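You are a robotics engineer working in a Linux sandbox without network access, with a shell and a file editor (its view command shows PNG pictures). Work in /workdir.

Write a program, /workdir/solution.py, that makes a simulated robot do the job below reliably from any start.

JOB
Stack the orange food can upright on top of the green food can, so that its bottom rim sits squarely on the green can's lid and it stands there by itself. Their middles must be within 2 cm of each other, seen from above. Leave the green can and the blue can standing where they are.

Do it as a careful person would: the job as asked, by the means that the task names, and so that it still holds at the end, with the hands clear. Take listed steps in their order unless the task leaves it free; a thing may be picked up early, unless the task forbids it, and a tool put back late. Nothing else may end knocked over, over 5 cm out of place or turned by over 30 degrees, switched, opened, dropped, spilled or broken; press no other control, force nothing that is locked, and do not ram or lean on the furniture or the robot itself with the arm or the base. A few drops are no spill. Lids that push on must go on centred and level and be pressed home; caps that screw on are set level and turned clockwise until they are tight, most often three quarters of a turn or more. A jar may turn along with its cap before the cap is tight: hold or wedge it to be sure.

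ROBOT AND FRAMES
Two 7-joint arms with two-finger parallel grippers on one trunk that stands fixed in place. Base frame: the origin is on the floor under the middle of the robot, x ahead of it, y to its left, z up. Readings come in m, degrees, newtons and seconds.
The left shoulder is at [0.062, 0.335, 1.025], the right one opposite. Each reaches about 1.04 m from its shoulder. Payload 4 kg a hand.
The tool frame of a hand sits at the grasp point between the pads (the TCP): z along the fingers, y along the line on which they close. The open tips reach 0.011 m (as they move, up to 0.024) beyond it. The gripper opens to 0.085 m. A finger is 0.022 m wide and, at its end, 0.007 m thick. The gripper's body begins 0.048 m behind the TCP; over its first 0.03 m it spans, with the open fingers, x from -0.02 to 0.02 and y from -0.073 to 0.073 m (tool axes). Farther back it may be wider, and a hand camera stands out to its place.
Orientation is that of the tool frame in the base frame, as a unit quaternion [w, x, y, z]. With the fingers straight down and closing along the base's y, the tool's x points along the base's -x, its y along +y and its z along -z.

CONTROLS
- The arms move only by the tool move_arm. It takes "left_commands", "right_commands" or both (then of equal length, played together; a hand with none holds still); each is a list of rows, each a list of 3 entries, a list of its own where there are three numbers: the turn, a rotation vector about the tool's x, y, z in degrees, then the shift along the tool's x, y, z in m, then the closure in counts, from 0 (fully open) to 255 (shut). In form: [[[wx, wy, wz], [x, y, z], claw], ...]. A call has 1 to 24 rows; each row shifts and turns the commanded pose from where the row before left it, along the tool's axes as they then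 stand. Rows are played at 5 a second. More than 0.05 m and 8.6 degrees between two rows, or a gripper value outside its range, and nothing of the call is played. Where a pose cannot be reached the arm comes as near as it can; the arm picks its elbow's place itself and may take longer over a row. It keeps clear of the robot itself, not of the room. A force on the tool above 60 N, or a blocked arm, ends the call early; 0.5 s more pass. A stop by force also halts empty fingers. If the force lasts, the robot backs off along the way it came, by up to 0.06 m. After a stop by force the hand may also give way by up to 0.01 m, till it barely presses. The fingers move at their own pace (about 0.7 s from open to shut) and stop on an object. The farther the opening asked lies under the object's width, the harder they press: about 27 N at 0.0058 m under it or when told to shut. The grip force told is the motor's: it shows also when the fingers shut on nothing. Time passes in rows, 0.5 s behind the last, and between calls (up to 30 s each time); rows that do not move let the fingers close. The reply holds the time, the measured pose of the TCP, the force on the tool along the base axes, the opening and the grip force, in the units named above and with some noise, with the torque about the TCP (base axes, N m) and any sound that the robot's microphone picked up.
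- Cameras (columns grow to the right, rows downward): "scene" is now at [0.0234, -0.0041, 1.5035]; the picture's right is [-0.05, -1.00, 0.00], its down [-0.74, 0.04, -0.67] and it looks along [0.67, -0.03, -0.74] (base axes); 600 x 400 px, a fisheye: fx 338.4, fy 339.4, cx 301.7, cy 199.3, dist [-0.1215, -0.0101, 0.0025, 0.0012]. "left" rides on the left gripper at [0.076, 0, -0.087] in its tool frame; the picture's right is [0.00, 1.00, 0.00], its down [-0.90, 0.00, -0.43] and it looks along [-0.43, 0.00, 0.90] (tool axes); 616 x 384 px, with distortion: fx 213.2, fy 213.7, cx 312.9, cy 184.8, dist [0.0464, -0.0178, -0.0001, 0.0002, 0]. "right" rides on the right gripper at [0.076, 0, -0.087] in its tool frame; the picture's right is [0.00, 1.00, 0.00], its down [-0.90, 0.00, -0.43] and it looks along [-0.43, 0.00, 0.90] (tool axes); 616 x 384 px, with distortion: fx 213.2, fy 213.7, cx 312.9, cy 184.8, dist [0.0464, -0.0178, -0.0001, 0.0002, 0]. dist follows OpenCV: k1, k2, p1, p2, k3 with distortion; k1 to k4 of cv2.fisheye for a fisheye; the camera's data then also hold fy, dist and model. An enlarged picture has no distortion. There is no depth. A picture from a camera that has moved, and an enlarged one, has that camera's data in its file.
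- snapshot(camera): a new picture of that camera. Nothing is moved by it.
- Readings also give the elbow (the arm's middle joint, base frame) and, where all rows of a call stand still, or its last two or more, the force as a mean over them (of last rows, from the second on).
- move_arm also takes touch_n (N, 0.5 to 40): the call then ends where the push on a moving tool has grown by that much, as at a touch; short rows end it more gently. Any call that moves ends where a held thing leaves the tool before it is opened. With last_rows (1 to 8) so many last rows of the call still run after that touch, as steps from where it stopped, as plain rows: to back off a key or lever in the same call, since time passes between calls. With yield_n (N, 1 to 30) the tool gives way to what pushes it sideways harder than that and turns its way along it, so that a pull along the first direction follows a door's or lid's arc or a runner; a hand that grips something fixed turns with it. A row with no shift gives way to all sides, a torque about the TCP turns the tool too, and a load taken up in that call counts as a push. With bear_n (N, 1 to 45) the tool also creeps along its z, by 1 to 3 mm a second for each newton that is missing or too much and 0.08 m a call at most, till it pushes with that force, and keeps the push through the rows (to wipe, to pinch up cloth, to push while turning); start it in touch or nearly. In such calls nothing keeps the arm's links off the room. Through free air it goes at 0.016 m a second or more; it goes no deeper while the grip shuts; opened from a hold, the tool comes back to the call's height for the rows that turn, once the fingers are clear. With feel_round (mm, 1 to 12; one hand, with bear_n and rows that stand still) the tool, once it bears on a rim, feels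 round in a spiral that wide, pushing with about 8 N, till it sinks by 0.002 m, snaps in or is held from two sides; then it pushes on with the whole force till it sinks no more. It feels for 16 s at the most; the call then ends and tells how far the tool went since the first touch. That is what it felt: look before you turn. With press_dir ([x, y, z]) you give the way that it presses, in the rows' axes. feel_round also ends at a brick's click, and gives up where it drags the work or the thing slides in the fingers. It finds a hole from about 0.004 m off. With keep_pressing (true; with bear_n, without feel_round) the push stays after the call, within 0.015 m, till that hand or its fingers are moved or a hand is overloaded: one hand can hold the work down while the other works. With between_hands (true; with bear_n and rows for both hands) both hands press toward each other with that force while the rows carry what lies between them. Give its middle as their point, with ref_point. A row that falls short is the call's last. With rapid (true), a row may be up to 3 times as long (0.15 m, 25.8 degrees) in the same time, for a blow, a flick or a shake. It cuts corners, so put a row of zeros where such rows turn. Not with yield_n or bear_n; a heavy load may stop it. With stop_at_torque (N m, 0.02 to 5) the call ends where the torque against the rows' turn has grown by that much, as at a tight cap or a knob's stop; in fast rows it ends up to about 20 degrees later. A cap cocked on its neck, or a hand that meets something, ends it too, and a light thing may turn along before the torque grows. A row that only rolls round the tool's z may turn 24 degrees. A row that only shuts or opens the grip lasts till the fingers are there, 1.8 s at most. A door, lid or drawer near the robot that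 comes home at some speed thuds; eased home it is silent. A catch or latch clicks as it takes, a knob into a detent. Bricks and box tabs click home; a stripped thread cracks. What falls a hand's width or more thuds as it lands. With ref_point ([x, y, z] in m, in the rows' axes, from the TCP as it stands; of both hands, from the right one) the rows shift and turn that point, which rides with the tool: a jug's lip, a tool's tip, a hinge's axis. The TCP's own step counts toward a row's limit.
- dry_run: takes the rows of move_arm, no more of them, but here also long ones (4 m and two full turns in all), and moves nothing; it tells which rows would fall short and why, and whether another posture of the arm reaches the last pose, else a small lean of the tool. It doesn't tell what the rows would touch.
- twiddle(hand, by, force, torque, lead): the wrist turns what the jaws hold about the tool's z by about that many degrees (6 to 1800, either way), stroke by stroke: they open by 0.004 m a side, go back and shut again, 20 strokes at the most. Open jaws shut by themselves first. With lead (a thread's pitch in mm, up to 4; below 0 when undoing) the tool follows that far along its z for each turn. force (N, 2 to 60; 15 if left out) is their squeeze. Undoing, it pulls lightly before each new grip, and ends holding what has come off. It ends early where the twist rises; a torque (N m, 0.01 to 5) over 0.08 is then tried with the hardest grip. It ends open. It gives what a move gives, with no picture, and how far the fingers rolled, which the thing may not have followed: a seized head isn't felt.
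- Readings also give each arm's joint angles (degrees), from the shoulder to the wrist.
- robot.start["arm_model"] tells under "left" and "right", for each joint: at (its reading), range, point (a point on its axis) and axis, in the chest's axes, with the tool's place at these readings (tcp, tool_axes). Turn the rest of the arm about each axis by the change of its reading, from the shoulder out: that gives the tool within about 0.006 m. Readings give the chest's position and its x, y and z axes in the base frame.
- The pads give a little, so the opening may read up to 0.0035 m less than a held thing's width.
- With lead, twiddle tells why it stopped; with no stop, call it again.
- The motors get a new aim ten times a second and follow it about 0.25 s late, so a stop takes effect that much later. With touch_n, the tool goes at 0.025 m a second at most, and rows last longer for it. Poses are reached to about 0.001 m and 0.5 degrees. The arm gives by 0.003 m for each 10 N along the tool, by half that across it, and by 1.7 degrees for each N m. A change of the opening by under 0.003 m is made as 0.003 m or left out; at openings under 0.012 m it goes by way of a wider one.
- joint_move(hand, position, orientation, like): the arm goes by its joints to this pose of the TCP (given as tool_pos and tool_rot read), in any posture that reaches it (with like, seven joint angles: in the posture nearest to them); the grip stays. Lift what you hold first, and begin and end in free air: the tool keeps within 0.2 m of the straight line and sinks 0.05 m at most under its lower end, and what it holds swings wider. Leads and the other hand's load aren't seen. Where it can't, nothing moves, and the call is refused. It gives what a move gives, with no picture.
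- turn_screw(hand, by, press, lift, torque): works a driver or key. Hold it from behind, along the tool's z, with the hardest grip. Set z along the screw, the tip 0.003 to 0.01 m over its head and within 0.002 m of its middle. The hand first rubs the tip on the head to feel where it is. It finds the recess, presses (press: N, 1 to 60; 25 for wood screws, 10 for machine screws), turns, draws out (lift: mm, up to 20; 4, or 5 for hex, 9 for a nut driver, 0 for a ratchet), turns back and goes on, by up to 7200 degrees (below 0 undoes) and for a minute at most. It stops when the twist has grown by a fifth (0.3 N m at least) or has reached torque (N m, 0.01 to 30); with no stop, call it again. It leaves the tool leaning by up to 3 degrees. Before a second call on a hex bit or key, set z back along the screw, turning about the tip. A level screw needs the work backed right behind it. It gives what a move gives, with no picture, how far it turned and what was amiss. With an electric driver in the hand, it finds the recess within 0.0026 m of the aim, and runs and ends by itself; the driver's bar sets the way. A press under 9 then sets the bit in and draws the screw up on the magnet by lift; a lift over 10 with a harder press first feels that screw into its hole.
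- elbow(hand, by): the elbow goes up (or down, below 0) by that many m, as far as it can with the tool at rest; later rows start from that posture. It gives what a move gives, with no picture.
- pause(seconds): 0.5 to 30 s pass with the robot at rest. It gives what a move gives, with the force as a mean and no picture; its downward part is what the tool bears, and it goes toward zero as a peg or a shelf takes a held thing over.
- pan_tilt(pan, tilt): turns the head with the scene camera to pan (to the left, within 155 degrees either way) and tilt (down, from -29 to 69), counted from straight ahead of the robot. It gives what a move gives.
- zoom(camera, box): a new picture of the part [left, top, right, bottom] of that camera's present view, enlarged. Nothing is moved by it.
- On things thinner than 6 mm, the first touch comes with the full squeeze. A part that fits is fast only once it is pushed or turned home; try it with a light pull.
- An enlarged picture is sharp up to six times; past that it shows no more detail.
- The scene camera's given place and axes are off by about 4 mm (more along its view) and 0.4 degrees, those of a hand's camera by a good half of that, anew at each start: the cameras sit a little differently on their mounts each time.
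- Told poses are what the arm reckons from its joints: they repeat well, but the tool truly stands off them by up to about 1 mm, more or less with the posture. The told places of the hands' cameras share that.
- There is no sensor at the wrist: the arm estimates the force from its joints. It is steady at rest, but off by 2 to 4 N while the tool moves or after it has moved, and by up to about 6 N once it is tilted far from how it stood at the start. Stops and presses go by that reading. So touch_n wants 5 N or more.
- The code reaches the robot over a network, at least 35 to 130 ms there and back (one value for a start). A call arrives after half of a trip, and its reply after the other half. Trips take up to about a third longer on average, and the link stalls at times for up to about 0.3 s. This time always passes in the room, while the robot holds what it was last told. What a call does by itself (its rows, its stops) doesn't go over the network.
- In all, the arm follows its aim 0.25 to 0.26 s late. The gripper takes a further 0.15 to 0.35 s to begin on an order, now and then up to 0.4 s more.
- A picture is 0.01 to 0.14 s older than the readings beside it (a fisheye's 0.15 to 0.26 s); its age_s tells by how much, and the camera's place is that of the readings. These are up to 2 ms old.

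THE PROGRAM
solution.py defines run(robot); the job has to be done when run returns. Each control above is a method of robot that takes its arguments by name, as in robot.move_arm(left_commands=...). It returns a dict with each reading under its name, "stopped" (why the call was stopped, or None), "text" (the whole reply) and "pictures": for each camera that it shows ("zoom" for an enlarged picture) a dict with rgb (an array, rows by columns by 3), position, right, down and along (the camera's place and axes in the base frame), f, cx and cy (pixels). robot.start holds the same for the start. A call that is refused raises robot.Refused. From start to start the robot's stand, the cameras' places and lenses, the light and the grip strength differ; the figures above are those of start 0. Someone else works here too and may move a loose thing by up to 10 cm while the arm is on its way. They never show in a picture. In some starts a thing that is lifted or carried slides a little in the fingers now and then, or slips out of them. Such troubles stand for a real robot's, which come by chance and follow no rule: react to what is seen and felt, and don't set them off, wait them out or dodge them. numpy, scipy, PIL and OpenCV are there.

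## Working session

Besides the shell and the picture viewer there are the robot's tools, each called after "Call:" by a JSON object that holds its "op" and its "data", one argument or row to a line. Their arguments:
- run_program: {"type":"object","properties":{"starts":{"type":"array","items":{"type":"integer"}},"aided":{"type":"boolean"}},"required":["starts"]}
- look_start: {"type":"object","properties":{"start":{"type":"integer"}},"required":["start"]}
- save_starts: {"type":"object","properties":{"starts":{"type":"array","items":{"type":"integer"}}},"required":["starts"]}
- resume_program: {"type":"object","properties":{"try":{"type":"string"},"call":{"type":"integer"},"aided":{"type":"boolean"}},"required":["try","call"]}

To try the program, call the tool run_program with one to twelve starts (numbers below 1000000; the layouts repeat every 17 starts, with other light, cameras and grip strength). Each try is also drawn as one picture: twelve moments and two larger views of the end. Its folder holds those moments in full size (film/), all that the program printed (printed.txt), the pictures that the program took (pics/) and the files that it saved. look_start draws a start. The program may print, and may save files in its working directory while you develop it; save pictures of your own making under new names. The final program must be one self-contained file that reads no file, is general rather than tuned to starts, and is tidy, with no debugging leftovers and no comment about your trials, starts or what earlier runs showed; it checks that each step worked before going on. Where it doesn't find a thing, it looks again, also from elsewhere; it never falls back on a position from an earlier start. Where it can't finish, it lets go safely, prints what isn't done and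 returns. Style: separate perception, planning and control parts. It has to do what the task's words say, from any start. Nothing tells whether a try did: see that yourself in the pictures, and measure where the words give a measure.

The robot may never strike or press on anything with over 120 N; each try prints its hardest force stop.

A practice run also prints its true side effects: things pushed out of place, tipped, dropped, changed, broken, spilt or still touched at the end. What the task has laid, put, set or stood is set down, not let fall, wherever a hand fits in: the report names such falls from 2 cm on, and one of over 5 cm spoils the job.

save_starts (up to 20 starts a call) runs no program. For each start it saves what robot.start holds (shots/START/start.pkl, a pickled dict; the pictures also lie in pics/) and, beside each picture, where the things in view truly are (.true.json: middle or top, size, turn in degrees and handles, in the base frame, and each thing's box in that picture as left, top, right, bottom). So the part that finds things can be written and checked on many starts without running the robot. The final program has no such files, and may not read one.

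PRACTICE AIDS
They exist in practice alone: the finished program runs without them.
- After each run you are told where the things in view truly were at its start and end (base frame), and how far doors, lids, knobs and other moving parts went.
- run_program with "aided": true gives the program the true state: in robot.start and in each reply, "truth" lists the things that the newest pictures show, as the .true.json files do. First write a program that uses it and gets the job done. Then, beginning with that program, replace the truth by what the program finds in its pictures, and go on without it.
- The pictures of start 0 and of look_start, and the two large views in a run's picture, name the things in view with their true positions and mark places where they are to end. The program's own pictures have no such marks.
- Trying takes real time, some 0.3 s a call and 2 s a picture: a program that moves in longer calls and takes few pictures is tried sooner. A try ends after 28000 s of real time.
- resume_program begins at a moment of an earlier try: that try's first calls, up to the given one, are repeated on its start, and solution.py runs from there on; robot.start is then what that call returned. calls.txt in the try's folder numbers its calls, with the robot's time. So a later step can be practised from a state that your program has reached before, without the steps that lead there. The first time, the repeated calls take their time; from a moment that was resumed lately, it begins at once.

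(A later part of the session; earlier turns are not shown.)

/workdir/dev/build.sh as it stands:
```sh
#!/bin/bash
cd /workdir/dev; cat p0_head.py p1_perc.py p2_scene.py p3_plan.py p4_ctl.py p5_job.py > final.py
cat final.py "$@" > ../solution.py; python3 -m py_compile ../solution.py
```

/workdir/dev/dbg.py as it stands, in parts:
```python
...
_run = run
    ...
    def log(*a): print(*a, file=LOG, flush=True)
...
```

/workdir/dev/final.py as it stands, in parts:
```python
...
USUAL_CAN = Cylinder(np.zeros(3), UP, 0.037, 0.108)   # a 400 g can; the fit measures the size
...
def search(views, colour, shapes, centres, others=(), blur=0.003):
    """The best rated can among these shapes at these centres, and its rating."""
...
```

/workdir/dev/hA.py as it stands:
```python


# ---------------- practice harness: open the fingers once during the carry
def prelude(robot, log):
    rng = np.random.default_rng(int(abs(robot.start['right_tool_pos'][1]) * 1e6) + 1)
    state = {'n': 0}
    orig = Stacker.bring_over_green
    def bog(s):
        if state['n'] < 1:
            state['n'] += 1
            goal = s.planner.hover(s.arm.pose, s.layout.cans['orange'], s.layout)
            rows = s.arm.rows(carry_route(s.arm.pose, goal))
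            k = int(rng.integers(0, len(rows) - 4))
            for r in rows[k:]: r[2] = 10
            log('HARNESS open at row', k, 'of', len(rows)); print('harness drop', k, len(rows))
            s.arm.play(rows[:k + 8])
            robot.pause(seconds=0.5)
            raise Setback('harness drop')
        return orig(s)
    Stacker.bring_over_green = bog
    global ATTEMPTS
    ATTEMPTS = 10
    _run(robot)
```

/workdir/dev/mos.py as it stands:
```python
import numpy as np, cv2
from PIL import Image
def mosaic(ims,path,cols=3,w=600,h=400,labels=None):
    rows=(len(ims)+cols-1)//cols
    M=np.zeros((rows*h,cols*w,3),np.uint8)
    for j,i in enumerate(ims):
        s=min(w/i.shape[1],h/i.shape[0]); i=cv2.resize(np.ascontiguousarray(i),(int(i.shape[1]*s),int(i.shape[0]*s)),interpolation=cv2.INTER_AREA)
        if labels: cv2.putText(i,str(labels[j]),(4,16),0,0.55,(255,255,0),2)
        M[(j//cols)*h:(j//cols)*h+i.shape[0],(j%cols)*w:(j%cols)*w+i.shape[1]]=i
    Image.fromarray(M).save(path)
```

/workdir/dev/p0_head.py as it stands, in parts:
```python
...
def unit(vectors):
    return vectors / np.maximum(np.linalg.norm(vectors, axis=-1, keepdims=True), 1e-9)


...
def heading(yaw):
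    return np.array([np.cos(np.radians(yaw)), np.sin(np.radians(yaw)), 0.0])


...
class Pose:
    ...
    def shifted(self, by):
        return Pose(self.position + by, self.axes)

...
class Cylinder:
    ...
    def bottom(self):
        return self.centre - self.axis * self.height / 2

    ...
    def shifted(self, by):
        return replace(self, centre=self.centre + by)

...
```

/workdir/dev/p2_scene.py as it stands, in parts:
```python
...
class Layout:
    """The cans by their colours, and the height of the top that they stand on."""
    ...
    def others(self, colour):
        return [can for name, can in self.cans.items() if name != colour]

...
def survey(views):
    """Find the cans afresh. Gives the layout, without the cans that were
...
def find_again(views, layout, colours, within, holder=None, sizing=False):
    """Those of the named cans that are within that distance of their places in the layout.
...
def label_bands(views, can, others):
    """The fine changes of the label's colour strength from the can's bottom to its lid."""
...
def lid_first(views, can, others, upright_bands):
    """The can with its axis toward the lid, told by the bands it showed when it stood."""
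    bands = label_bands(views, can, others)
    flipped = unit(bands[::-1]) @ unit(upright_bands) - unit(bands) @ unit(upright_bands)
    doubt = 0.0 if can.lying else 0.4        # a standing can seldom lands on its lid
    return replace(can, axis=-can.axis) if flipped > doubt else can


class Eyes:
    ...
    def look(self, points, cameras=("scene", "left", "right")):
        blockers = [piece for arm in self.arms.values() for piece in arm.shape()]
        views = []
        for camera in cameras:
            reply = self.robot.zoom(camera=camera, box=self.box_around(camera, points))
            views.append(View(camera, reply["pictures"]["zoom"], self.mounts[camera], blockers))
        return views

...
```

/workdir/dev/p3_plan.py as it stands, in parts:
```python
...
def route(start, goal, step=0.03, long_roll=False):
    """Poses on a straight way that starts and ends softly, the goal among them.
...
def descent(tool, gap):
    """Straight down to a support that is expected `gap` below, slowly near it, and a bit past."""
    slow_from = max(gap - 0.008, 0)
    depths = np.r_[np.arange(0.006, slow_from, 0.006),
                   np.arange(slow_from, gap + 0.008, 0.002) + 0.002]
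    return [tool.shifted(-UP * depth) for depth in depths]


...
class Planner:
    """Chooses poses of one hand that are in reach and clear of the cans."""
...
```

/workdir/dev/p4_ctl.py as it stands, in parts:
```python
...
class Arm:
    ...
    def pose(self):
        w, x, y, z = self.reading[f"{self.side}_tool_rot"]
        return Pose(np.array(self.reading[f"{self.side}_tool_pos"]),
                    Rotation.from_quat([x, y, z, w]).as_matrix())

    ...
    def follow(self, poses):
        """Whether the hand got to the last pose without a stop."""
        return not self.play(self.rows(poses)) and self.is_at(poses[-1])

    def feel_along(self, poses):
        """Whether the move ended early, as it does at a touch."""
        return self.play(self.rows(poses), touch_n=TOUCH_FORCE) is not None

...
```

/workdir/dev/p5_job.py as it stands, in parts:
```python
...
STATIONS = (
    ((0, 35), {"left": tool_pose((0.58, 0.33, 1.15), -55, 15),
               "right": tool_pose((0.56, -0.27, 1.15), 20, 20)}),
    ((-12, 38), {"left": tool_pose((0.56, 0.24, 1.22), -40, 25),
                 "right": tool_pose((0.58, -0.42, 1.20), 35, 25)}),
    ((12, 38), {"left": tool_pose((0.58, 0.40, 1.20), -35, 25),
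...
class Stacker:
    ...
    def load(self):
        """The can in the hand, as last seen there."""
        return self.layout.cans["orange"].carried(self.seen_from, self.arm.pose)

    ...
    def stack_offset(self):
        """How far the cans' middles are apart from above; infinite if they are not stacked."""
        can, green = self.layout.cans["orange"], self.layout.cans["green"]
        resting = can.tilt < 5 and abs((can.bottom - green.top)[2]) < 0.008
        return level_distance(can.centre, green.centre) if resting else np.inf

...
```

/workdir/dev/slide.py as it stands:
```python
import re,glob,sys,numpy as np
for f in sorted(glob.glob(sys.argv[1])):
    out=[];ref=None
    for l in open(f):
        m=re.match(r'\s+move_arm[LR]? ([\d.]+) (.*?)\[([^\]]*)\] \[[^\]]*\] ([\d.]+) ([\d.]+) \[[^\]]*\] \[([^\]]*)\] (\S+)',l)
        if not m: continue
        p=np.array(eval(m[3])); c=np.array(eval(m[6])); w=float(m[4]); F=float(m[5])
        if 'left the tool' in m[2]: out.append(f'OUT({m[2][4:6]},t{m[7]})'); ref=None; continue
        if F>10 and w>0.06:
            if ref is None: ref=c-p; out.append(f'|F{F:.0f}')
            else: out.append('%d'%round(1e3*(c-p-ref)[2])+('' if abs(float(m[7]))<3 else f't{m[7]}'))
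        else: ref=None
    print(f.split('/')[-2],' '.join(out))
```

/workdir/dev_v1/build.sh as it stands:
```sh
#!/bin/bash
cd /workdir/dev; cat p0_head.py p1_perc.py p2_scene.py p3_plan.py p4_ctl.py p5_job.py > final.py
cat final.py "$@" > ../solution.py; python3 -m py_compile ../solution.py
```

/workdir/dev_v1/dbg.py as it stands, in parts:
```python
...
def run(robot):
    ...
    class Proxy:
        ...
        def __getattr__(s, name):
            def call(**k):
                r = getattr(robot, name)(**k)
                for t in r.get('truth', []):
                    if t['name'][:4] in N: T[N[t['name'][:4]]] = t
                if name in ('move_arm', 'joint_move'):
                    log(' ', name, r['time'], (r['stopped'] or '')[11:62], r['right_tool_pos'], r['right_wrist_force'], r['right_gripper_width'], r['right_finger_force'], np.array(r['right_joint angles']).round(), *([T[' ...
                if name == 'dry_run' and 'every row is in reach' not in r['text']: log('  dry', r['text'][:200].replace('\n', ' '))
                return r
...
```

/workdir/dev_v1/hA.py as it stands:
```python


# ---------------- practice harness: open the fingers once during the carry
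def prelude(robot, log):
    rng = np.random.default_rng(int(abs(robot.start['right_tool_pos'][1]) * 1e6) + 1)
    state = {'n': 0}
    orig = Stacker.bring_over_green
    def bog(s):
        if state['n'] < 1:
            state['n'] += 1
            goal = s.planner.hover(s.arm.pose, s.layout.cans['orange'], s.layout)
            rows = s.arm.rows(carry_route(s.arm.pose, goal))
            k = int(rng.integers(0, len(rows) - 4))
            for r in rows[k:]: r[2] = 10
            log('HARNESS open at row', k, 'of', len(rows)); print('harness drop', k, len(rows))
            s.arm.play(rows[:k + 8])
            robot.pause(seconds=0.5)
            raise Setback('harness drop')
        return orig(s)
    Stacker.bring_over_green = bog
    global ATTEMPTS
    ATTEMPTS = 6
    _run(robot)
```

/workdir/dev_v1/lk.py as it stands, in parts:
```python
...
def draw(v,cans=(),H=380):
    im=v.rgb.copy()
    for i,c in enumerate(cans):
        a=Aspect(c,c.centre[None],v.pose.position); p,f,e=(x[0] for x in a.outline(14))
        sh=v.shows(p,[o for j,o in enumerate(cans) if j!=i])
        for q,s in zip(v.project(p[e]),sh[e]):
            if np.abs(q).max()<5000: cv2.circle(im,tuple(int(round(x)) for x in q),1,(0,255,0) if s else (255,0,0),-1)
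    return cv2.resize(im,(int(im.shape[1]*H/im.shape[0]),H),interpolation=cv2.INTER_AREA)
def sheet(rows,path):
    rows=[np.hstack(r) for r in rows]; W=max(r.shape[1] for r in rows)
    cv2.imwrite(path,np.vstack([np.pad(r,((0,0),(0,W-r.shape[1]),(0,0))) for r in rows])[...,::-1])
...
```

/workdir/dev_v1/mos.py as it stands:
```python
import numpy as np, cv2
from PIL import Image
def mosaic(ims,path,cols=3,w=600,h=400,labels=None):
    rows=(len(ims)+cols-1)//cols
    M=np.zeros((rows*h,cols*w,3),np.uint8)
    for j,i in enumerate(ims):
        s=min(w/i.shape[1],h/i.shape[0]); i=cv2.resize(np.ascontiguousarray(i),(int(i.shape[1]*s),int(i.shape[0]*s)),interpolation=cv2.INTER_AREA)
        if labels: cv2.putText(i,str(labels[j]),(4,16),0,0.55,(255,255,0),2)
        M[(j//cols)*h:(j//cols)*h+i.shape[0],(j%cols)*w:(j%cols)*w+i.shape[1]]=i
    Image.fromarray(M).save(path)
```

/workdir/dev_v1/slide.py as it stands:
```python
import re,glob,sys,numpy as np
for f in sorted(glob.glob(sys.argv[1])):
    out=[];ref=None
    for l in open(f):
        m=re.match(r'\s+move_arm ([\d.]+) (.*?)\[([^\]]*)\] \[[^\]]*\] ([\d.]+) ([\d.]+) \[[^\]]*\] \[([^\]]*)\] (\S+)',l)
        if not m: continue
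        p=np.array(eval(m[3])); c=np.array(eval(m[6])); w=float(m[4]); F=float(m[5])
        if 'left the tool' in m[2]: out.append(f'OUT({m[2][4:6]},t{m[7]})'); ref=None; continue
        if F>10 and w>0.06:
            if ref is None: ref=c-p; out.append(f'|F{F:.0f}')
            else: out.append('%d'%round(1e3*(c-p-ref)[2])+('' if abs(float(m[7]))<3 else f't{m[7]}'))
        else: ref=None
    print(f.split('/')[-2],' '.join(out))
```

```bash
cd /workdir/runs; grep -B3 -A8 "put_down" 011_start11/log.txt | cut -c1-190; python3 ../dev/slide.py '/workdir/runs/011_start*/log.txt'
```

```text
look_at_load 25 [('o', 0.5), ('g', 0.61)] g:[-1.   3.   1.5] t0 b:[-0.5  0.9  1.3] t0 o:[-0.3  2.8  0.4] t1
  move_armR 174.0  [0.7206, -0.0046, 1.1314] [-0.4, 1.4, -7.5] 0.0735 24.9 [ 23.  33.  19.  92.  71. -51. -60.] [0.72, -0.005, 1.078] 0
  move_armR 179.5 row 21 (right hand): the force on the tool changed  [0.7215, -0.0048, 1.0371] [-0.7, 1.6, -2.9] 0.0735 24.1 [ 22.  41.  18.  97.  59. -57. -45.] [0.721, -0.006, 0.984] 0
put_down 25 [] g:[-1.   3.   1.5] t0 b:[-0.5  0.9  1.3] t0 o:[-1.3  3.8 94.4] t1
  move_armR 180.7  [0.7215, -0.0047, 1.0374] [-1.0, 2.2, -0.7] 0.0849 0.1 [ 22.  41.  18.  97.  59. -57. -44.] [0.721, -0.006, 0.984] 0
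  move_armR 184.3  [0.6621, -0.082, 1.1429] [-0.6, 1.4, -2.7] 0.0849 0.2 [ 17.  24.  21. 104.  74. -59. -56.] [0.721, -0.006, 0.984] 0
  move_armR 187.5  [0.5612, -0.2697, 1.1509] [-0.7, 2.9, -1.9] 0.0849 0.0 [ 16.  -4.  24. 130.  65. -29. -50.] [0.721, -0.006, 0.984] 0
survey_from 27 [('b', 0.52), ('o', 0.53), ('g', 0.64), ('b', 0.64), ('o', 0.61)] g:[0.2 0.4 0.5] t0 b:[-0.6  0.8  1.4] t0 o:[0.3 0.9 0.5] t0
PICK right pick 40 yaw 52 pitch 15 local [-11.4  -0.    3.1] axis [-0.  0. 10.]
  move_armR 199.3  [0.6323, -0.1196, 1.0351] [-1.1, 1.0, -1.1] 0.0849 0.1 [ 12.  33.  23. 116.  67. -71. -36.] [0.721, -0.006, 0.984] 0
check_unmoved 28 [('g', 0.63), ('o', 0.6)] g:[-0.4  1.5  0.7] t0 b:[-0.6  0.8  1.4] t0 o:[-0.4  2.   0.7] t0
  move_armR 202.2  [0.6623, -0.081, 1.0219] [-1.9, 0.7, -0.9] 0.0849 0.0 [ 16.  37.  21. 111.  62. -67. -37.] [0.721, -0.006, 0.984] 0
011_start10 |F34 0 |F34 -1 0 0
011_start11 |F25 -1 |F25 OUT(8 ,t0) |F25 OUT(7 ,t0) |F24 -41 -41 -41 |F24 0 -1 -2
011_start12 |F29 0 |F28 0 0 0
011_start13 |F25 0 |F26 0 0 0
011_start6 |F41 OUT(9 ,t0) |F42 0 |F41 0 0 0
011_start7 |F30 OUT(9 ,t0) |F29 1 |F30 -20t25 -22 -22 -22
011_start8 |F26 OUT(7 ,t0) |F26 0 |F26 OUT(9 ,t0) |F26 OUT(9 ,t0) |F26 0 0 0 0
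011_start9 |F39 -1 |F39 -2t93 |F39 0t90 0t90 |F40 12 12 12
```

```bash
cd /workdir/dev; python3 - <<'E'
import pickle
d={tuple(pickle.load(open(f'/workdir/shots/{i}/start.pkl','rb'))['right_tool_pos']):i for i in range(17)}
open('ids.py','w').write('\n\nIDS = '+repr(d)+'''
def start_id(robot):
    p = np.array(robot.start['right_tool_pos'])
    return min(IDS.items(), key=lambda e: np.linalg.norm(p - e[0]))[1]
''')
E
cat > hB.py <<'E'


def prelude(robot, log):
    global ATTEMPTS
    ATTEMPTS = 8
    kind = ['station1', 'green', 'off', 'flip', 'station2', 'green', 'off', 'left'][start_id(robot) % 8]
    print('harness', kind)
    n = {'n': 0}
    if kind.startswith('station'):
        orig = Stacker.survey_from
        def sf(s, station):
            ok = orig(s, station); log('STATION', station[0], ok)
            return ok and station is STATIONS[int(kind[-1])]
        Stacker.survey_from = sf
    if kind == 'green':
        orig = Stacker.check_hold
        def ch(s):
            orig(s)
            if not n['n']:
                n['n'] = 1; s.layout.cans['green'] = s.layout.cans['green'].shifted(0.09 * heading(130 if start_id(robot) < 4 else 200))
        Stacker.check_hold = ch
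    if kind == 'off':
        orig = Stacker.seat
        def seat(s):
            if n['n']: return orig(s)
            n['n'] = 1
            s.arm.follow(route(s.arm.pose, s.arm.pose.shifted(0.025 * heading(250 if start_id(robot) < 4 else 20))))
            s.arm.feel_along(descent(s.arm.pose, 0.028)); s.pick = None
        Stacker.seat = seat
    if kind == 'flip':
        orig = Stacker.choose_pick
        def cp(s):
            c = s.layout.cans['orange']
            if s.stack_offset() == np.inf and c.centre[2] < 1.0 and robot.truth['orange'].get('tilt', 0) < 10 and n['n'] < 4:
                n['n'] += 1; s.layout.cans['orange'] = replace(c, axis=-c.axis)
            return orig(s)
        Stacker.choose_pick = cp
    if kind == 'left':
        orig = Planner.picks
        Planner.picks = lambda s, *a: orig(s, *a) if s.side == 'left' else []
    _run(robot)
E
./build.sh dbg.py ids.py hB.py
```

```text
(no output)
```

Call:
{"op": "run_program", "data": {
  "starts": [0,1,2,3,4,5,6,7],
  "aided": true
}}

```text
start 0: the program ran to its end; ended at 262 s after 206 calls; force stops 0; side effects: none; picture: runs/012_start0/film.png
truly, at the start (base frame, m): peaches can middle [0.75, -0.14, 0.984], turned 0.0 degrees; sauerkraut can middle [0.78, 0.04, 0.984], turned 0.0 degrees
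truly, at the end (base frame, m): peaches can middle [0.78, 0.04, 1.092], turned 2.0 degrees; sauerkraut can middle [0.78, 0.04, 0.984], turned 0.0 degrees; grey bowl middle [0.935, 0.397, 0.962], turned 0.0 degrees; foil ball middle [0.969, 0.252, 0.941], turned 3.0 degrees
truly, parts that move: coffee mill crank turns from 0 (shut) to 360 (open) degrees: -0 at the start, -0 to -0 on the way, -0 at the end; drawer unit top drawer slides from 0 (shut) to 400 (open) mm: 0 at the start, 0 to 0 on the way, 0 at the end
harness station1
Starting over: the orange can is no longer where it was.
Starting over: the can slipped out of the fingers.
Starting over: the can slipped out of the fingers.
Done: the orange can stands on the green one, 0 mm off its middle.

start 1: the program ran to its end; ended at 164 s after 129 calls; force stops 0; side effects: none; picture: runs/012_start1/film.png
truly, at the start (base frame, m): peaches can middle [0.75, -0.09, 0.984], turned 0.0 degrees; sauerkraut can middle [0.78, 0.09, 0.984], turned 0.0 degrees
truly, at the end (base frame, m): peaches can middle [0.781, 0.09, 1.092], turned 3.0 degrees; sauerkraut can middle [0.78, 0.09, 0.984], turned 0.0 degrees; grey bowl middle [0.935, 0.447, 0.962], turned 0.0 degrees; foil ball middle [0.969, 0.302, 0.941], turned 3.0 degrees
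truly, parts that move: drawer unit top drawer slides from 0 (shut) to 400 (open) mm: 0 at the start, 0 to 0 on the way, 0 at the end; drawer unit third drawer slides from 0 (shut) to 400 (open) mm: 0 at the start, 0 to 0 on the way, 0 at the end
harness green
Starting over: the orange can is no longer where it was.
Starting over: the can slipped out of the fingers.
Starting over: the can slipped out of the fingers.
Done: the orange can stands on the green one, 1 mm off its middle.

start 2: the program ran to its end; ended at 117 s after 88 calls; force stops 0; side effects: none; picture: runs/012_start2/film.png
truly, at the start (base frame, m): peaches can middle [0.7, -0.09, 0.984], turned 0.0 degrees; sauerkraut can middle [0.73, 0.09, 0.984], turned 0.0 degrees
truly, at the end (base frame, m): peaches can middle [0.73, 0.09, 1.092], turned -1.0 degrees; sauerkraut can middle [0.73, 0.09, 0.984], turned 0.0 degrees; grey bowl middle [0.885, 0.447, 0.962], turned 0.0 degrees; foil ball middle [0.919, 0.302, 0.941], turned 3.0 degrees; sweetcorn can middle [0.88, -0.02, 0.984], turned 0.0 degrees; vitamin c box middle [0.985, 0.375, 0.98], turned -65.0 degrees
truly, parts that move: drawer unit top drawer slides from 0 (shut) to 400 (open) mm: 0 at the start, 0 to 0 on the way, 0 at the end
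harness off
Done: the orange can stands on the green one, 0 mm off its middle.

start 3: the program ran to its end; ended at 130 s after 69 calls; force stops 0; side effects: food can tipped; picture: runs/012_start3/film.png
truly, at the start (base frame, m): peaches can middle [0.75, -0.14, 0.984], turned 0.0 degrees; sauerkraut can middle [0.78, 0.04, 0.984], turned 0.0 degrees
truly, at the end (base frame, m): peaches can middle [0.78, 0.038, 1.092], turned 49.0 degrees; sauerkraut can middle [0.78, 0.04, 0.984], turned 0.0 degrees; grey bowl middle [0.935, 0.397, 0.962], turned 0.0 degrees; foil ball middle [0.969, 0.252, 0.941], turned 3.0 degrees
truly, parts that move: drawer unit top drawer slides from 0 (shut) to 400 (open) mm: 0 at the start, 0 to 0 on the way, 0 at the end; drawer unit third drawer slides from 0 (shut) to 400 (open) mm: 0 at the start, 0 to 0 on the way, 0 at the end
harness flip
Starting over: the orange can is no longer where it was.
Done: the orange can stands on the green one, 2 mm off its middle.

start 4: the program ran to its end; ended at 217 s after 158 calls; force stops 0; side effects: none; picture: runs/012_start4/film.png
truly, at the start (base frame, m): peaches can middle [0.75, -0.09, 0.984], turned 0.0 degrees; sauerkraut can middle [0.78, 0.09, 0.984], turned 0.0 degrees
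truly, at the end (base frame, m): peaches can middle [0.778, 0.091, 1.092], turned 1.0 degrees; sauerkraut can middle [0.78, 0.09, 0.984], turned 0.0 degrees; grey bowl middle [0.935, 0.447, 0.962], turned 0.0 degrees; pistachio middle [0.917, 0.477, 0.942], turned 174.0 degrees; pistachio middle [0.935, 0.481, 0.943], turned 116.0 degrees; pistachio middle [0.943, 0.46, 0.941], turned 145.0 degrees; foil ball middle [0.969, 0.302, 0.941], turned 3.0 degrees; pistachio middle [0.947, 0.48, 0.942], turned 145.0 degrees
truly, parts that move: coffee mill crank turns from 0 (shut) to 360 (open) degrees: -0 at the start, -0 to -0 on the way, -0 at the end; drawer unit top drawer slides from 0 (shut) to 400 (open) mm: 0 at the start, 0 to 0 on the way, 0 at the end
harness station2
Starting over: the orange can is no longer where it was.
Done: the orange can stands on the green one, 2 mm off its middle.

start 5: the program ran to its end; ended at 76 s after 55 calls; force stops 0; side effects: none; picture: runs/012_start5/film.png
truly, at the start (base frame, m): peaches can middle [0.7, -0.09, 0.984], turned 0.0 degrees; sauerkraut can middle [0.73, 0.09, 0.984], turned 0.0 degrees
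truly, at the end (base frame, m): peaches can middle [0.73, 0.09, 1.092], turned 0.0 degrees; sauerkraut can middle [0.73, 0.09, 0.984], turned 0.0 degrees; grey bowl middle [0.885, 0.447, 0.962], turned 0.0 degrees; foil ball middle [0.919, 0.302, 0.941], turned 3.0 degrees; sweetcorn can middle [0.88, -0.02, 0.984], turned 0.0 degrees; vitamin c box middle [0.985, 0.375, 0.98], turned -65.0 degrees
truly, parts that move: drawer unit top drawer slides from 0 (shut) to 400 (open) mm: 0 at the start, 0 to 0 on the way, 0 at the end; drawer unit third drawer slides from 0 (shut) to 400 (open) mm: 0 at the start, 0 to 0 on the way, 0 at the end
harness green
Done: the orange can stands on the green one, 1 mm off its middle.

start 6: the program ran to its end; ended at 118 s after 84 calls; force stops 0; side effects: none; picture: runs/012_start6/film.png
truly, at the start (base frame, m): peaches can middle [0.75, -0.14, 0.984], turned 0.0 degrees; sauerkraut can middle [0.78, 0.04, 0.984], turned 0.0 degrees
truly, at the end (base frame, m): peaches can middle [0.78, 0.041, 1.092], turned 1.0 degrees; sauerkraut can middle [0.78, 0.04, 0.984], turned 0.0 degrees; grey bowl middle [0.935, 0.397, 0.962], turned 0.0 degrees; foil ball middle [0.969, 0.252, 0.941], turned 3.0 degrees
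truly, parts that move: drawer unit top drawer slides from 0 (shut) to 400 (open) mm: 0 at the start, 0 to 0 on the way, 0 at the end
harness off
Done: the orange can stands on the green one, 1 mm off its middle.

start 7: the program ran to its end; ended at 192 s after 131 calls; force stops 0; side effects: none; picture: runs/012_start7/film.png
truly, at the start (base frame, m): peaches can middle [0.75, -0.09, 0.984], turned 0.0 degrees; sauerkraut can middle [0.78, 0.09, 0.984], turned 0.0 degrees
truly, at the end (base frame, m): peaches can middle [0.78, 0.089, 1.092], turned 5.0 degrees; sauerkraut can middle [0.78, 0.09, 0.984], turned 0.0 degrees; grey bowl middle [0.935, 0.447, 0.962], turned 0.0 degrees; foil ball middle [0.969, 0.302, 0.941], turned 3.0 degrees
truly, parts that move: drawer unit top drawer slides from 0 (shut) to 400 (open) mm: 0 at the start, 0 to 0 on the way, 0 at the end
harness left
Starting over: the can slipped out of the fingers.
Starting over: the orange can is no longer where it was.
Starting over: the can slipped out of the fingers.
Done: the orange can stands on the green one, 1 mm off its middle.
```

```bash
cd /workdir/dev; cat > t10.py <<'E'
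from lk import *
L=load('012_start3')
def full(L,i):
    lay,views=survey(L[i][0]); v=L[i+1][0]
    cans=find_again(v,lay,list(lay.cans),0.02,sizing=True); lay=Layout({**lay.cans,**cans},cans['green'].bottom[2])
    return v,lay
v0,l0=full(L,0); b0=label_bands(v0,l0.cans['orange'],l0.others('orange'))
v1,l1=full(L,len(L)-2); b1=label_bands(v1,l1.cans['orange'],l1.others('orange'))
print(unit(b0)@unit(b1),unit(b0)@unit(b1[::-1]))
np.set_printoptions(precision=0,suppress=True,linewidth=200)
print(b0*1e3);print(b1[::-1]*1e3)
sheet([[draw(v,H=330) for v in v0],[draw(v,H=330) for v in v1]],'/workdir/look.png')
E
python3 t10.py
```

```text
-0.015090265 -0.2722558
[  7.   6.   6.   7.   9.   9.   7.   2.  -4. -10. -13. -11.  -5.   4.  12.  14.   8.  -2. -10. -14. -13.  -6.   3.  13.  16.  11.   1.  -9. -14. -12.  -4.   8.  17.  18.  11.   0.  -9. -14. -15.
 -12.  -6.  -0.   1.  -4. -11. -18. -20. -16.  -8.   4.  15.  19.  14.   4.  -5.  -9.  -4.   7.  18.  23.  22.  15.   4.  -9. -21. -34. -47. -60. -70. -70. -53.  -7.  67. 147. 194. 178. 108.  24.
 -36. -63. -65. -54. -40. -26. -16. -12. -15. -20. -27. -30.]
[ -1.  -1.  -1.  -1.  -2.  -2.  -0.   2.   4.   5.   4.   1.  -1.  -3.  -3.  -2.  -1.  -0.  -0.  -2.  -6. -11. -14. -16. -12.  -4.   7.  17.  20.  18.  14.  10.   9.  11.  13.  14.  11.   4.  -5.
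 -12. -16. -17. -15. -11.  -8.  -7.  -9. -14. -22. -28. -31. -27. -15.   3.  22.  34.  35.  24.   6.  -9. -12.  -1.  14.  24.  25.  23.  19.  12.  -2. -21. -40. -58. -72. -79. -67. -25.  52. 142.
 194. 175.  96.   6. -55. -80. -79. -63. -41. -23. -11.  -7.]
```

View /workdir/look.png

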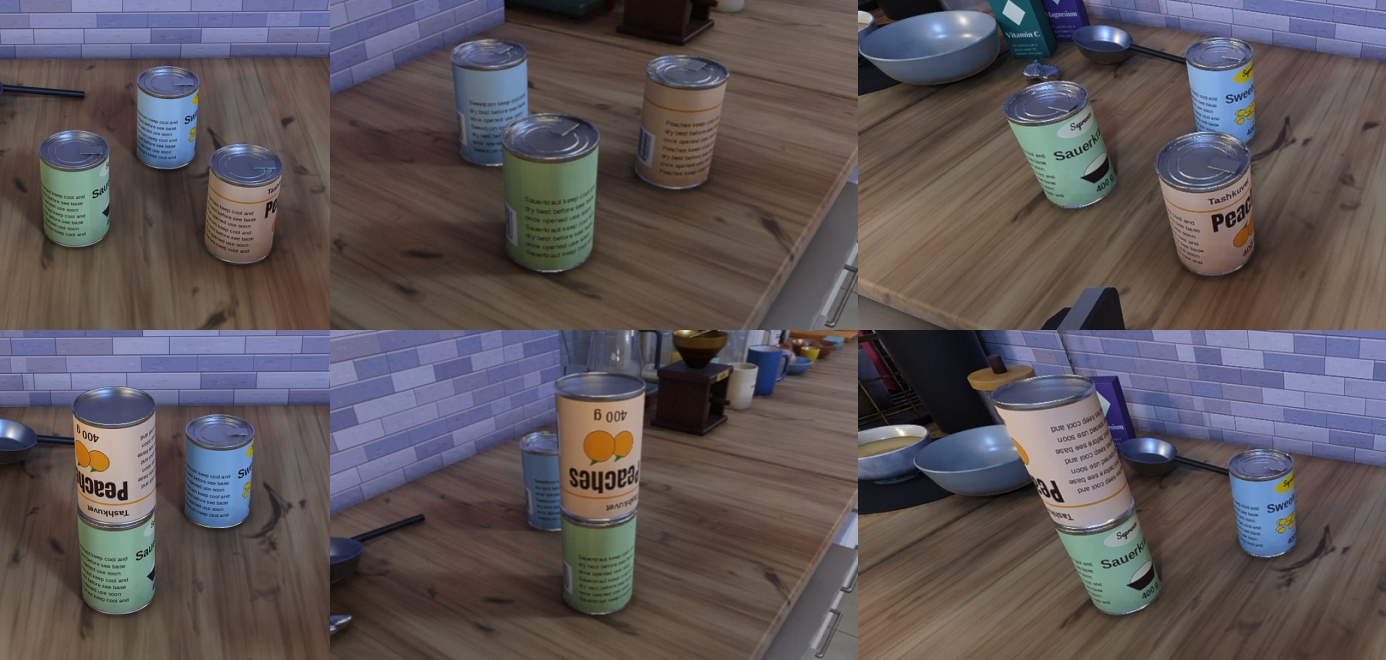

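```bash
cd /workdir/dev; python3 - <<'E'
s=open('p2_scene.py').read()
s=s.replace('''    flipped = unit(bands[::-1]) @ unit(upright_bands) - unit(bands) @ unit(upright_bands)
    doubt = 0.0 if can.lying else 0.4        # a standing can seldom lands on its lid
    return replace(can, axis=-can.axis) if flipped > doubt else can
''','''    as_it_is, flipped = (np.correlate(np.pad(unit(order), 8), unit(upright_bands)).max()
                         for order in (bands, bands[::-1]))
    doubt = 0.0 if can.lying else 0.2        # a standing can seldom lands on its lid
    return replace(can, axis=-can.axis) if flipped > as_it_is + doubt else can
''')
open('p2_scene.py','w').write(s)
E
./build.sh dbg.py ids.py hB.py; cat > t11.py <<'E'
from lk import *
import re,glob
for run in sys.argv[1:]:
    L=load(run); b0=None; out=[]
    idx=[int(m[1]) for l in open(f'/workdir/runs/{run}/log.txt') for m in [re.match(r'survey_from (\d+)',l)] if m]
    for i in idx[:7]:
        v,T=L[i]
        if len(T)<3: T={**L[-1][1],**T}
        if len(T)<3: T['blue']={'centre':np.array(T['green']['centre'])+[.15,-.11,0]}
        cans={k:replace(USUAL_CAN,centre=np.array(T[k]['centre'])) for k in('green','blue','orange')}
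        if 45<T['orange'].get('tilt',0)<135:
            cans['orange'],_=search(v,'orange',[replace(USUAL_CAN,axis=heading(y)) for y in range(0,180,5)],cans['orange'].centre[None],[cans['green'],cans['blue']])
        lay=Layout(cans,.93); c=find_again(v,lay,list(cans),0.02,sizing=True)
        if 'orange' not in c: out.append('miss'); continue
        b=label_bands(v,c['orange'],lay.others('orange'))
        if b0 is None: b0=b; continue
        a=[np.correlate(np.pad(unit(o),8),unit(b0)).max() for o in(b,b[::-1])]
        out.append('t%d:%.2f/%.2f'%(T['orange'].get('tilt',0),*a))
    print(run,*out,flush=True)
E
(OMP_NUM_THREADS=1 python3 t11.py 012_start3 012_start7 012_start0 012_start4 009_start8 010_start0 010_start6 010_start7 010_start2 > a.txt & OMP_NUM_THREADS=1 python3 t11.py 011_start{6,7,8,9,10,11,12,13} > b.txt; wait); cat a.txt b.txt; grep -h STATION ../runs/012_start[04]/log.txt | sort | uniq -c; grep -h -A30 PICK ../runs/012_start3/log.txt | tail -22 | cut -c1-180
```

```text
012_start3 t0:0.98/0.11 t180:0.05/0.96
012_start7 t0:0.97/0.16 t0:0.97/0.20 t0:0.96/0.22 t0:0.96/0.21
012_start0 t0:0.92/0.17 t0:0.98/0.12 t0:0.94/0.16 t0:0.99/0.13 t0:0.94/0.14 t0:0.98/0.10
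012_start4 t0:0.95/0.11 t0:0.94/0.20 t0:0.90/0.12 t0:0.91/0.19 t0:0.90/0.11 t0:0.95/0.13
009_start8 t90:0.12/0.89 t90:0.14/0.90 t90:0.14/0.91 t90:0.11/0.90 t90:0.06/0.89 t90:0.13/0.90
010_start0 t0:0.98/0.08 t90:0.79/0.09 t0:0.71/0.22
010_start6 t90:0.36/0.13
010_start7 t0:0.96/0.15 t0:0.97/0.08 t0:0.98/0.12 t0:0.95/0.11
010_start2 t0:0.96/0.11 t0:0.99/0.12 t0:0.98/0.13 t0:0.97/0.16 t0:0.96/0.17 t0:0.96/0.14
011_start6 t0:0.99/0.07 t0:0.99/0.09 t0:0.99/0.08
011_start7 t0:0.98/0.14 t90:0.85/0.22 t0:0.69/0.17
011_start8 t0:0.97/0.16 t0:0.97/0.18 t0:0.94/0.11 t0:0.92/0.17 t0:0.89/0.12
011_start9 t0:0.97/0.07 t90:0.76/0.13 t90:0.23/0.75 t90:0.15/0.87 t0:0.96/0.05
011_start10 t0:0.99/0.09 t0:0.96/0.12
011_start11 t0:0.96/0.22 t0:0.93/0.24 t0:0.94/0.23 t0:0.88/0.23 t0:0.85/0.26 t0:0.83/0.16
011_start12 t0:0.97/0.11 t0:0.96/0.08 t0:0.98/0.08
011_start13 t0:0.96/0.12 t0:0.94/0.07 t0:0.94/0.08
      8 STATION (-12, 38) True
      8 STATION (0, 35) True
      3 STATION (12, 38) True
survey_from 5 [('b', 0.44), ('o', 0.5), ('g', 0.67), ('b', 0.65), ('o', 0.61)] g:[-1.3 -0.9  1. ] t0 b:[-0.9 -0.3  1.1] t0 o:[-1.  -0.4  1.2] t0
PICK right pick 111 yaw 28 pitch 12 local [-5.3  0.   1.1] axis [ -0.  -0. -10.]
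  move_armR 75.6  [0.6761, -0.1773, 1.0208] [-0.5, -1.5, 1.9] 0.0853 0.2 [ 18.  34.  21. 125.  32. -64. -22.] [0.807, -0.109, 0.984] 0
check_unmoved 6 [('g', 0.66), ('o', 0.6)] g:[-1.2 -1.1  1.3] t0 b:[-0.9 -0.3  1.1] t0 o:[-0.9 -0.4  1.6] t180
  move_armR 78.3  [0.7194, -0.154, 1.0119] [2.2, -0.9, 0.7] 0.0853 0.1 [ 20.  38.  21. 117.  30. -61. -25.] [0.807, -0.109, 0.984] 0
check_unmoved 7 [('g', 0.66), ('o', 0.61)] g:[-1.3 -0.9  1.5] t0 b:[-0.9 -0.3  1.1] t0 o:[-1.  -0.2  1.8] t180
  move_armR 80.8  [0.7536, -0.1365, 1.0035] [-0.4, -1.0, -0.4] 0.0853 0.1 [ 20.  42.  20. 110.  29. -57. -26.] [0.807, -0.109, 0.984] 0
check_unmoved 8 [('o', 0.59)] g:[-1.3 -0.9  1.5] t0 b:[-0.9 -0.3  1.1] t0 o:[-1.6 -0.6  2.1] t180
  move_armR 83.2  [0.8063, -0.1103, 0.9902] [1.5, 0.1, 1.0] 0.0853 0.0 [ 22.  48.  19.  99.  28. -51. -29.] [0.807, -0.109, 0.984] 0
  move_armR 85.2  [0.8061, -0.1099, 0.9902] [0.8, -0.3, 0.4] 0.0735 32.3 [ 22.  48.  19. 100.  27. -51. -29.] [0.808, -0.109, 0.984] 0
  move_armR 90.7  [0.8062, -0.1096, 1.0781] [0.1, -2.1, -3.3] 0.0735 32.6 [ 47.  56.  58. 103.  12. -64.  47.] [0.811, -0.114, 1.079] 98
  move_armR 95.5  [0.8061, -0.1105, 1.1158] [-0.5, 0.0, -4.7] 0.0735 32.3 [ 58.  83.  89. 103.  -7. -62.  99.] [0.808, -0.11, 1.122] 180
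look_at_load 9 [('o', 0.44), ('g', 0.63)] g:[-1.8 -0.5  2. ] t0 b:[-0.9 -0.3  1.1] t0 o:[-1.8  0.4  2.1] t1
  move_armR 100.1  [0.7788, 0.0384, 1.1127] [0.3, -1.7, -4.5] 0.0735 32.1 [ 73.  85.  91.  94. -13. -40. 104.] [0.781, 0.039, 1.119] 180
look_at_load 10 [('o', 0.47), ('g', 0.54)] g:[-1.8  0.2  0.5] t0 b:[-0.9 -0.3  1.1] t0 o:[-1.4 -0.3 -0.1] t1
  move_armR 104.5 row 10 (right hand): the force on the tool changed  [0.7788, 0.038, 1.0855] [0.1, 0.2, -0.5] 0.0735 32.5 [ 73.  89.  90.  95. -17. -40. 104.] [0.781, 0.038, 1.092
look_at_load 11 [('o', 0.5), ('g', 0.55)] g:[-2.2 -0.1 -0. ] t0 b:[-0.9 -0.3  1.1] t0 o:[-2.3  0.4 -0.8] t0
  move_armR 107.4  [0.7788, 0.0379, 1.0856] [-0.4, 0.9, 0.9] 0.0853 0.2 [ 73.  89.  90.  95. -16. -40. 104.] [0.78, 0.038, 1.092] 180
  move_armR 110.8  [0.6822, 0.0093, 1.1501] [1.9, -1.1, -0.7] 0.0853 0.1 [ 83.  79.  94. 114.  -4. -49. 101.] [0.78, 0.038, 1.092] 180
  move_armR 114.4  [0.5912, -0.2011, 1.1496] [1.7, -1.6, -0.2] 0.0853 0.0 [  60.   83.  108.  145.    6. -103.   83.] [0.78, 0.038, 1.092] 180
  joint_moveR 124.4  [0.5601, -0.2696, 1.1496] [-0.2, -1.3, -1.0] 0.0853 0.1 [ 15.  -4.  24. 130.  65. -30. -49.] [0.78, 0.038, 1.092] 180
survey_from 13 [('b', 0.47), ('o', 0.57), ('g', 0.64), ('b', 0.63), ('o', 0.57)] g:[-1.6 -1.1  1.3] t0 b:[-1.1 -0.6  1. ] t0 o:[-1.1 -0.6  1.3] t0
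```

```bash
cd /workdir/dev; cat col.py; ls ../shots/0 ../shots/0/pics
```

```text
import pickle,glob,numpy as np,cv2
np.set_printoptions(precision=2,suppress=True,linewidth=170)
def proj(p,X):
    d=X-p['position']; x=d@p['right']/(d@p['along']); y=d@p['down']/(d@p['along'])
    if 'dist' in p:
        k=p['dist']; r2=x*x+y*y; s=1+k[0]*r2+k[1]*r2*r2; x=x*s;y=y*s
    return np.c_[p['f']*x+p['cx'],p.get('fy',p['f'])*y+p['cy']]
def feat(p,X):
    uv=proj(p,X).round().astype(int); H,W=p['rgb'].shape[:2]
    ok=(uv[:,0]>=0)&(uv[:,0]<W)&(uv[:,1]>=0)&(uv[:,1]<H); uv=uv[ok]
    L=np.log(cv2.GaussianBlur(p['rgb'],(0,0),1).astype(float)+8)[uv[:,1],uv[:,0]]
    return np.c_[L[:,0]-L[:,1],L[:,2]-L[:,1],L.mean(1)]
rng=np.random.default_rng(0)
res={}
for f in sorted(glob.glob('../runs/007*/shots.pkl')):
    S=pickle.load(open(f,'rb'))
    T={}
    for tag,cam,p,r in S[:6]:
        for t in r['truth']: T[t['name'][:4]]=np.array(t['centre'])
    for tag,cam,p,r in S[:6]:
        for n in ('peac','saue','swee'):
            c=T[n]; d=p['position']-c; a0=np.arctan2(d[1],d[0]); a=a0+rng.uniform(-1,1,300)
            z=rng.uniform(0.0 if n=='swee' else -0.04,0.04,300)
            res.setdefault((n,cam),[]).append(np.median(feat(p,c+np.c_[.037*np.cos(a),.037*np.sin(a),z]),0))
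            a=rng.uniform(0,7,300); q=.03*np.sqrt(rng.uniform(0,1,300))
            res.setdefault(('lid',cam),[]).append(np.median(feat(p,c+np.c_[q*np.cos(a),q*np.sin(a),0*a+.054]),0))
        c=T['peac']; X=c+np.c_[rng.uniform(-.1,.2,900),rng.uniform(-.2,-.08,900),np.full(900,-.054)]
        res.setdefault(('wood',cam),[]).append(np.median(feat(p,X),0))
for k in sorted(res): v=np.array(res[k]); print(k,'min',v.min(0),'med',np.median(v,0),'max',v.max(0))
for cam in ('left','right','scene'):
    for n in ('peac','saue','swee'):
        v=np.array(res[n,cam])-np.array(res['wood',cam]); print('rel',n,cam,v.min(0),np.median(v,0),v.max(0))
    v=np.array(res['lid',cam])-np.repeat(np.array(res['wood',cam]),3,0); print('rel lid',cam,v.min(0),np.median(v,0),v.max(0))
../shots/0:
pics
start.pkl

../shots/0/pics:
000_left.json
000_left.png
000_left.true.json
000_right.json
000_right.png
000_right.true.json
000_scene.json
000_scene.png
000_scene.true.json
```

Call:
{"op": "save_starts", "data": {
  "starts": [5000,5001,5002,5003,5004,5005,5006,5007,5008,5009,5010,5011,5012,5013,5014,5015,5016,5017,5018,5019]
}}

```text
shots/5000: start.pkl, pics/000_scene.true.json, pics/000_right.true.json, pics/000_left.true.json
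shots/5001: start.pkl, pics/000_scene.true.json, pics/000_right.true.json, pics/000_left.true.json
shots/5002: start.pkl, pics/000_scene.true.json, pics/000_right.true.json, pics/000_left.true.json
shots/5003: start.pkl, pics/000_scene.true.json, pics/000_right.true.json, pics/000_left.true.json
shots/5004: start.pkl, pics/000_scene.true.json, pics/000_right.true.json, pics/000_left.true.json
shots/5005: start.pkl, pics/000_scene.true.json, pics/000_right.true.json, pics/000_left.true.json
shots/5006: start.pkl, pics/000_scene.true.json, pics/000_right.true.json, pics/000_left.true.json
shots/5007: start.pkl, pics/000_scene.true.json, pics/000_right.true.json, pics/000_left.true.json
shots/5008: start.pkl, pics/000_scene.true.json, pics/000_right.true.json, pics/000_left.true.json
shots/5009: start.pkl, pics/000_scene.true.json, pics/000_right.true.json, pics/000_left.true.json
shots/5010: start.pkl, pics/000_scene.true.json, pics/000_right.true.json, pics/000_left.true.json
shots/5011: start.pkl, pics/000_scene.true.json, pics/000_right.true.json, pics/000_left.true.json
shots/5012: start.pkl, pics/000_scene.true.json, pics/000_right.true.json, pics/000_left.true.json
shots/5013: start.pkl, pics/000_scene.true.json, pics/000_right.true.json, pics/000_left.true.json
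shots/5014: start.pkl, pics/000_scene.true.json, pics/000_right.true.json, pics/000_left.true.json
shots/5015: start.pkl, pics/000_scene.true.json, pics/000_right.true.json, pics/000_left.true.json
shots/5016: start.pkl, pics/000_scene.true.json, pics/000_right.true.json, pics/000_left.true.json
shots/5017: start.pkl, pics/000_scene.true.json, pics/000_right.true.json, pics/000_left.true.json
shots/5018: start.pkl, pics/000_scene.true.json, pics/000_right.true.json, pics/000_left.true.json
shots/5019: start.pkl, pics/000_scene.true.json, pics/000_right.true.json, pics/000_left.true.json
```

Call:
{"op": "save_starts", "data": {
  "starts": [770020,770021,770022,770023,770024,770025,770026,770027,770028,770029,770030,770031,770032,770033,770034,770035,770036,770037,770038,770039]
}}

```text
shots/770020: start.pkl, pics/000_scene.true.json, pics/000_right.true.json, pics/000_left.true.json
shots/770021: start.pkl, pics/000_scene.true.json, pics/000_right.true.json, pics/000_left.true.json
shots/770022: start.pkl, pics/000_scene.true.json, pics/000_right.true.json, pics/000_left.true.json
shots/770023: start.pkl, pics/000_scene.true.json, pics/000_right.true.json, pics/000_left.true.json
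shots/770024: start.pkl, pics/000_scene.true.json, pics/000_right.true.json, pics/000_left.true.json
shots/770025: start.pkl, pics/000_scene.true.json, pics/000_right.true.json, pics/000_left.true.json
shots/770026: start.pkl, pics/000_scene.true.json, pics/000_right.true.json, pics/000_left.true.json
shots/770027: start.pkl, pics/000_scene.true.json, pics/000_right.true.json, pics/000_left.true.json
shots/770028: start.pkl, pics/000_scene.true.json, pics/000_right.true.json, pics/000_left.true.json
shots/770029: start.pkl, pics/000_scene.true.json, pics/000_right.true.json, pics/000_left.true.json
shots/770030: start.pkl, pics/000_scene.true.json, pics/000_right.true.json, pics/000_left.true.json
shots/770031: start.pkl, pics/000_scene.true.json, pics/000_right.true.json, pics/000_left.true.json
shots/770032: start.pkl, pics/000_scene.true.json, pics/000_right.true.json, pics/000_left.true.json
shots/770033: start.pkl, pics/000_scene.true.json, pics/000_right.true.json, pics/000_left.true.json
shots/770034: start.pkl, pics/000_scene.true.json, pics/000_right.true.json, pics/000_left.true.json
shots/770035: start.pkl, pics/000_scene.true.json, pics/000_right.true.json, pics/000_left.true.json
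shots/770036: start.pkl, pics/000_scene.true.json, pics/000_right.true.json, pics/000_left.true.json
shots/770037: start.pkl, pics/000_scene.true.json, pics/000_right.true.json, pics/000_left.true.json
shots/770038: start.pkl, pics/000_scene.true.json, pics/000_right.true.json, pics/000_left.true.json
shots/770039: start.pkl, pics/000_scene.true.json, pics/000_right.true.json, pics/000_left.true.json
```

```bash
cd /workdir/dev; cat > t12.py <<'E'
import pickle,glob,json,os,numpy as np,cv2
from mos import mosaic
np.set_printoptions(precision=2,suppress=True,linewidth=170)
rows=[];ims=[];lab=[];lay=set()
for d in sorted(glob.glob('../shots/*'),key=lambda s:int(s.split('/')[-1])):
    n=int(d.split('/')[-1]); st=pickle.load(open(d+'/start.pkl','rb'))
    T=json.load(open(d+'/pics/000_scene.true.json')); T=T if isinstance(T,list) else T.get('things',T)
    if n==0: print(T[0] if isinstance(T,list) else T)
    lay.add(tuple((t['name'],*t['centre']) for t in T if 'saue' in t['name']))
    r=[n]
    for cam in('scene','left','right'):
        im=st['pictures'][cam]['rgb'].astype(np.float32); L=np.log(im+8)
        m=(im.max(-1)>25)
        r+=[im[m].mean(),(L[...,0]-(L[...,1]+L[...,2])/2)[m].mean(),(0.866*(L[...,1]-L[...,2]))[m].mean()]
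    rows.append(r); ims.append(st['pictures']['scene']['rgb']); lab.append(n)
R=np.array(rows); print(lay)
for nm,S in(('0-16',R[R[:,0]<17]),('new',R[R[:,0]>=17])): print(nm,'min',S.min(0)[1:],'\n  max',S.max(0)[1:])
for c in range(1,10): print(c,R[R[:,c].argmin(),0],R[R[:,c].argmax(),0])
mosaic(ims[17:],'/workdir/look.png',cols=7,w=210,h=140,labels=lab[17:])
E
python3 t12.py
```

```text
{'name': 'peaches can', 'centre': [0.75, -0.14, 0.984], 'size': [0.074, 0.074, 0.108], 'yaw': 0.0, 'tilt': 0, 'foot_top_z': [0.93, 1.038], 'box': [323, 99, 356, 149]}
{(('sauerkraut can', 0.73, 0.09, 0.984),), (('sauerkraut can', 0.78, 0.09, 0.984),), (('sauerkraut can', 0.78, 0.04, 0.984),)}
0-16 min [96.73 -0.06 -0.1  79.8  -0.04 -0.07 85.77 -0.04 -0.08] 
  max [164.35   0.1   -0.01 119.24   0.12   0.03 132.82   0.03  -0.01]
new min [86.49 -0.11 -0.12 81.05 -0.07 -0.07 82.96 -0.05 -0.08] 
  max [172.65   0.05  -0.02 113.66   0.17   0.03 140.85   0.08   0.03]
1 5006.0 5000.0
2 5012.0 11.0
3 770022.0 11.0
4 3.0 10.0
5 770022.0 5001.0
6 6.0 5001.0
7 770025.0 5009.0
8 5012.0 5006.0
9 5012.0 5006.0
```

View /workdir/look.png

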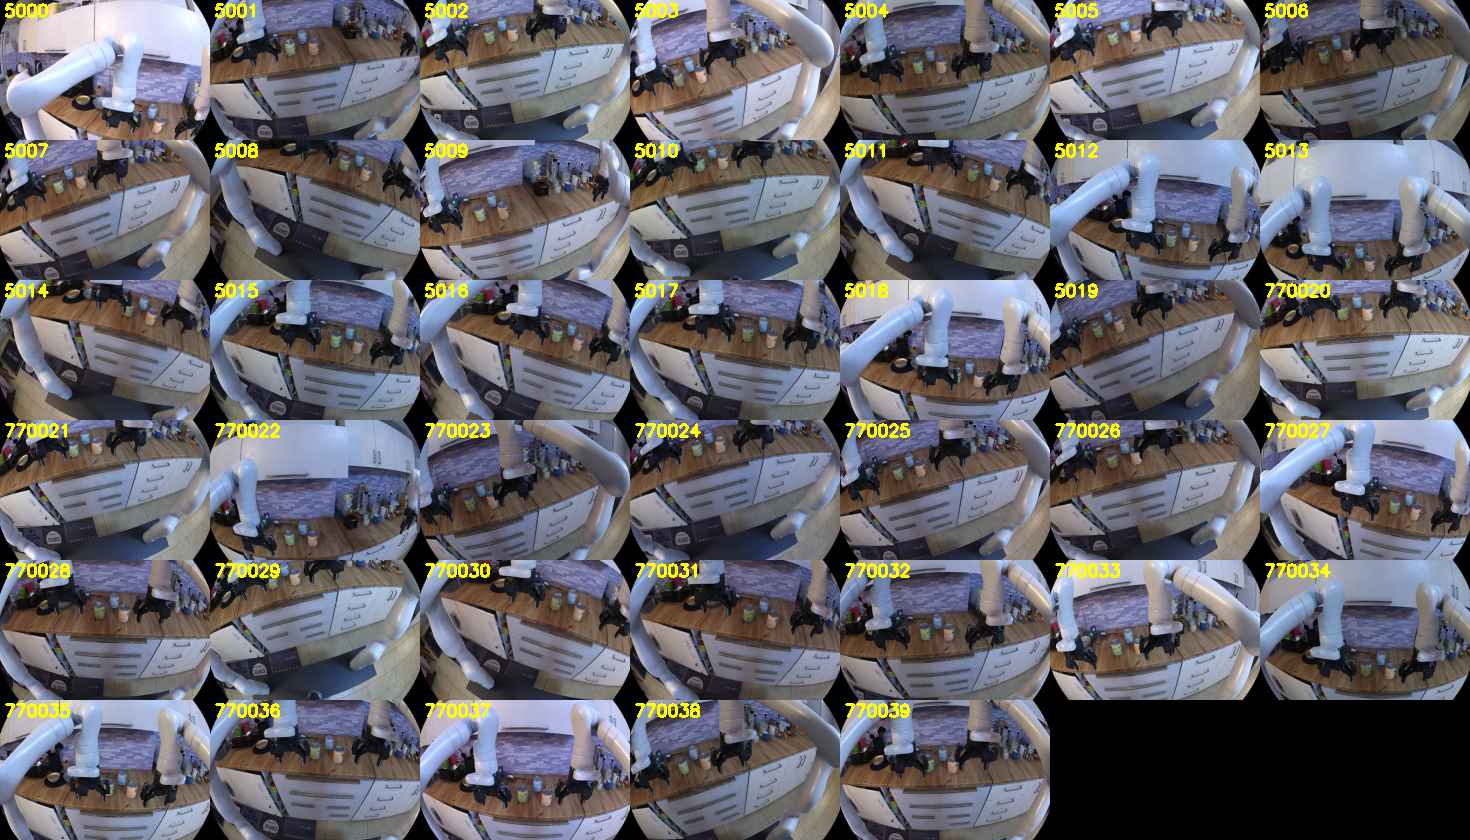

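```bash
cd /workdir/dev; sed -i 's/k = int(rng.integers(0, len(rows) - 4))/k = int(rng.integers(0, 4))/' hA.py; ./build.sh dbg.py hA.py
```

```text
(no output)
```

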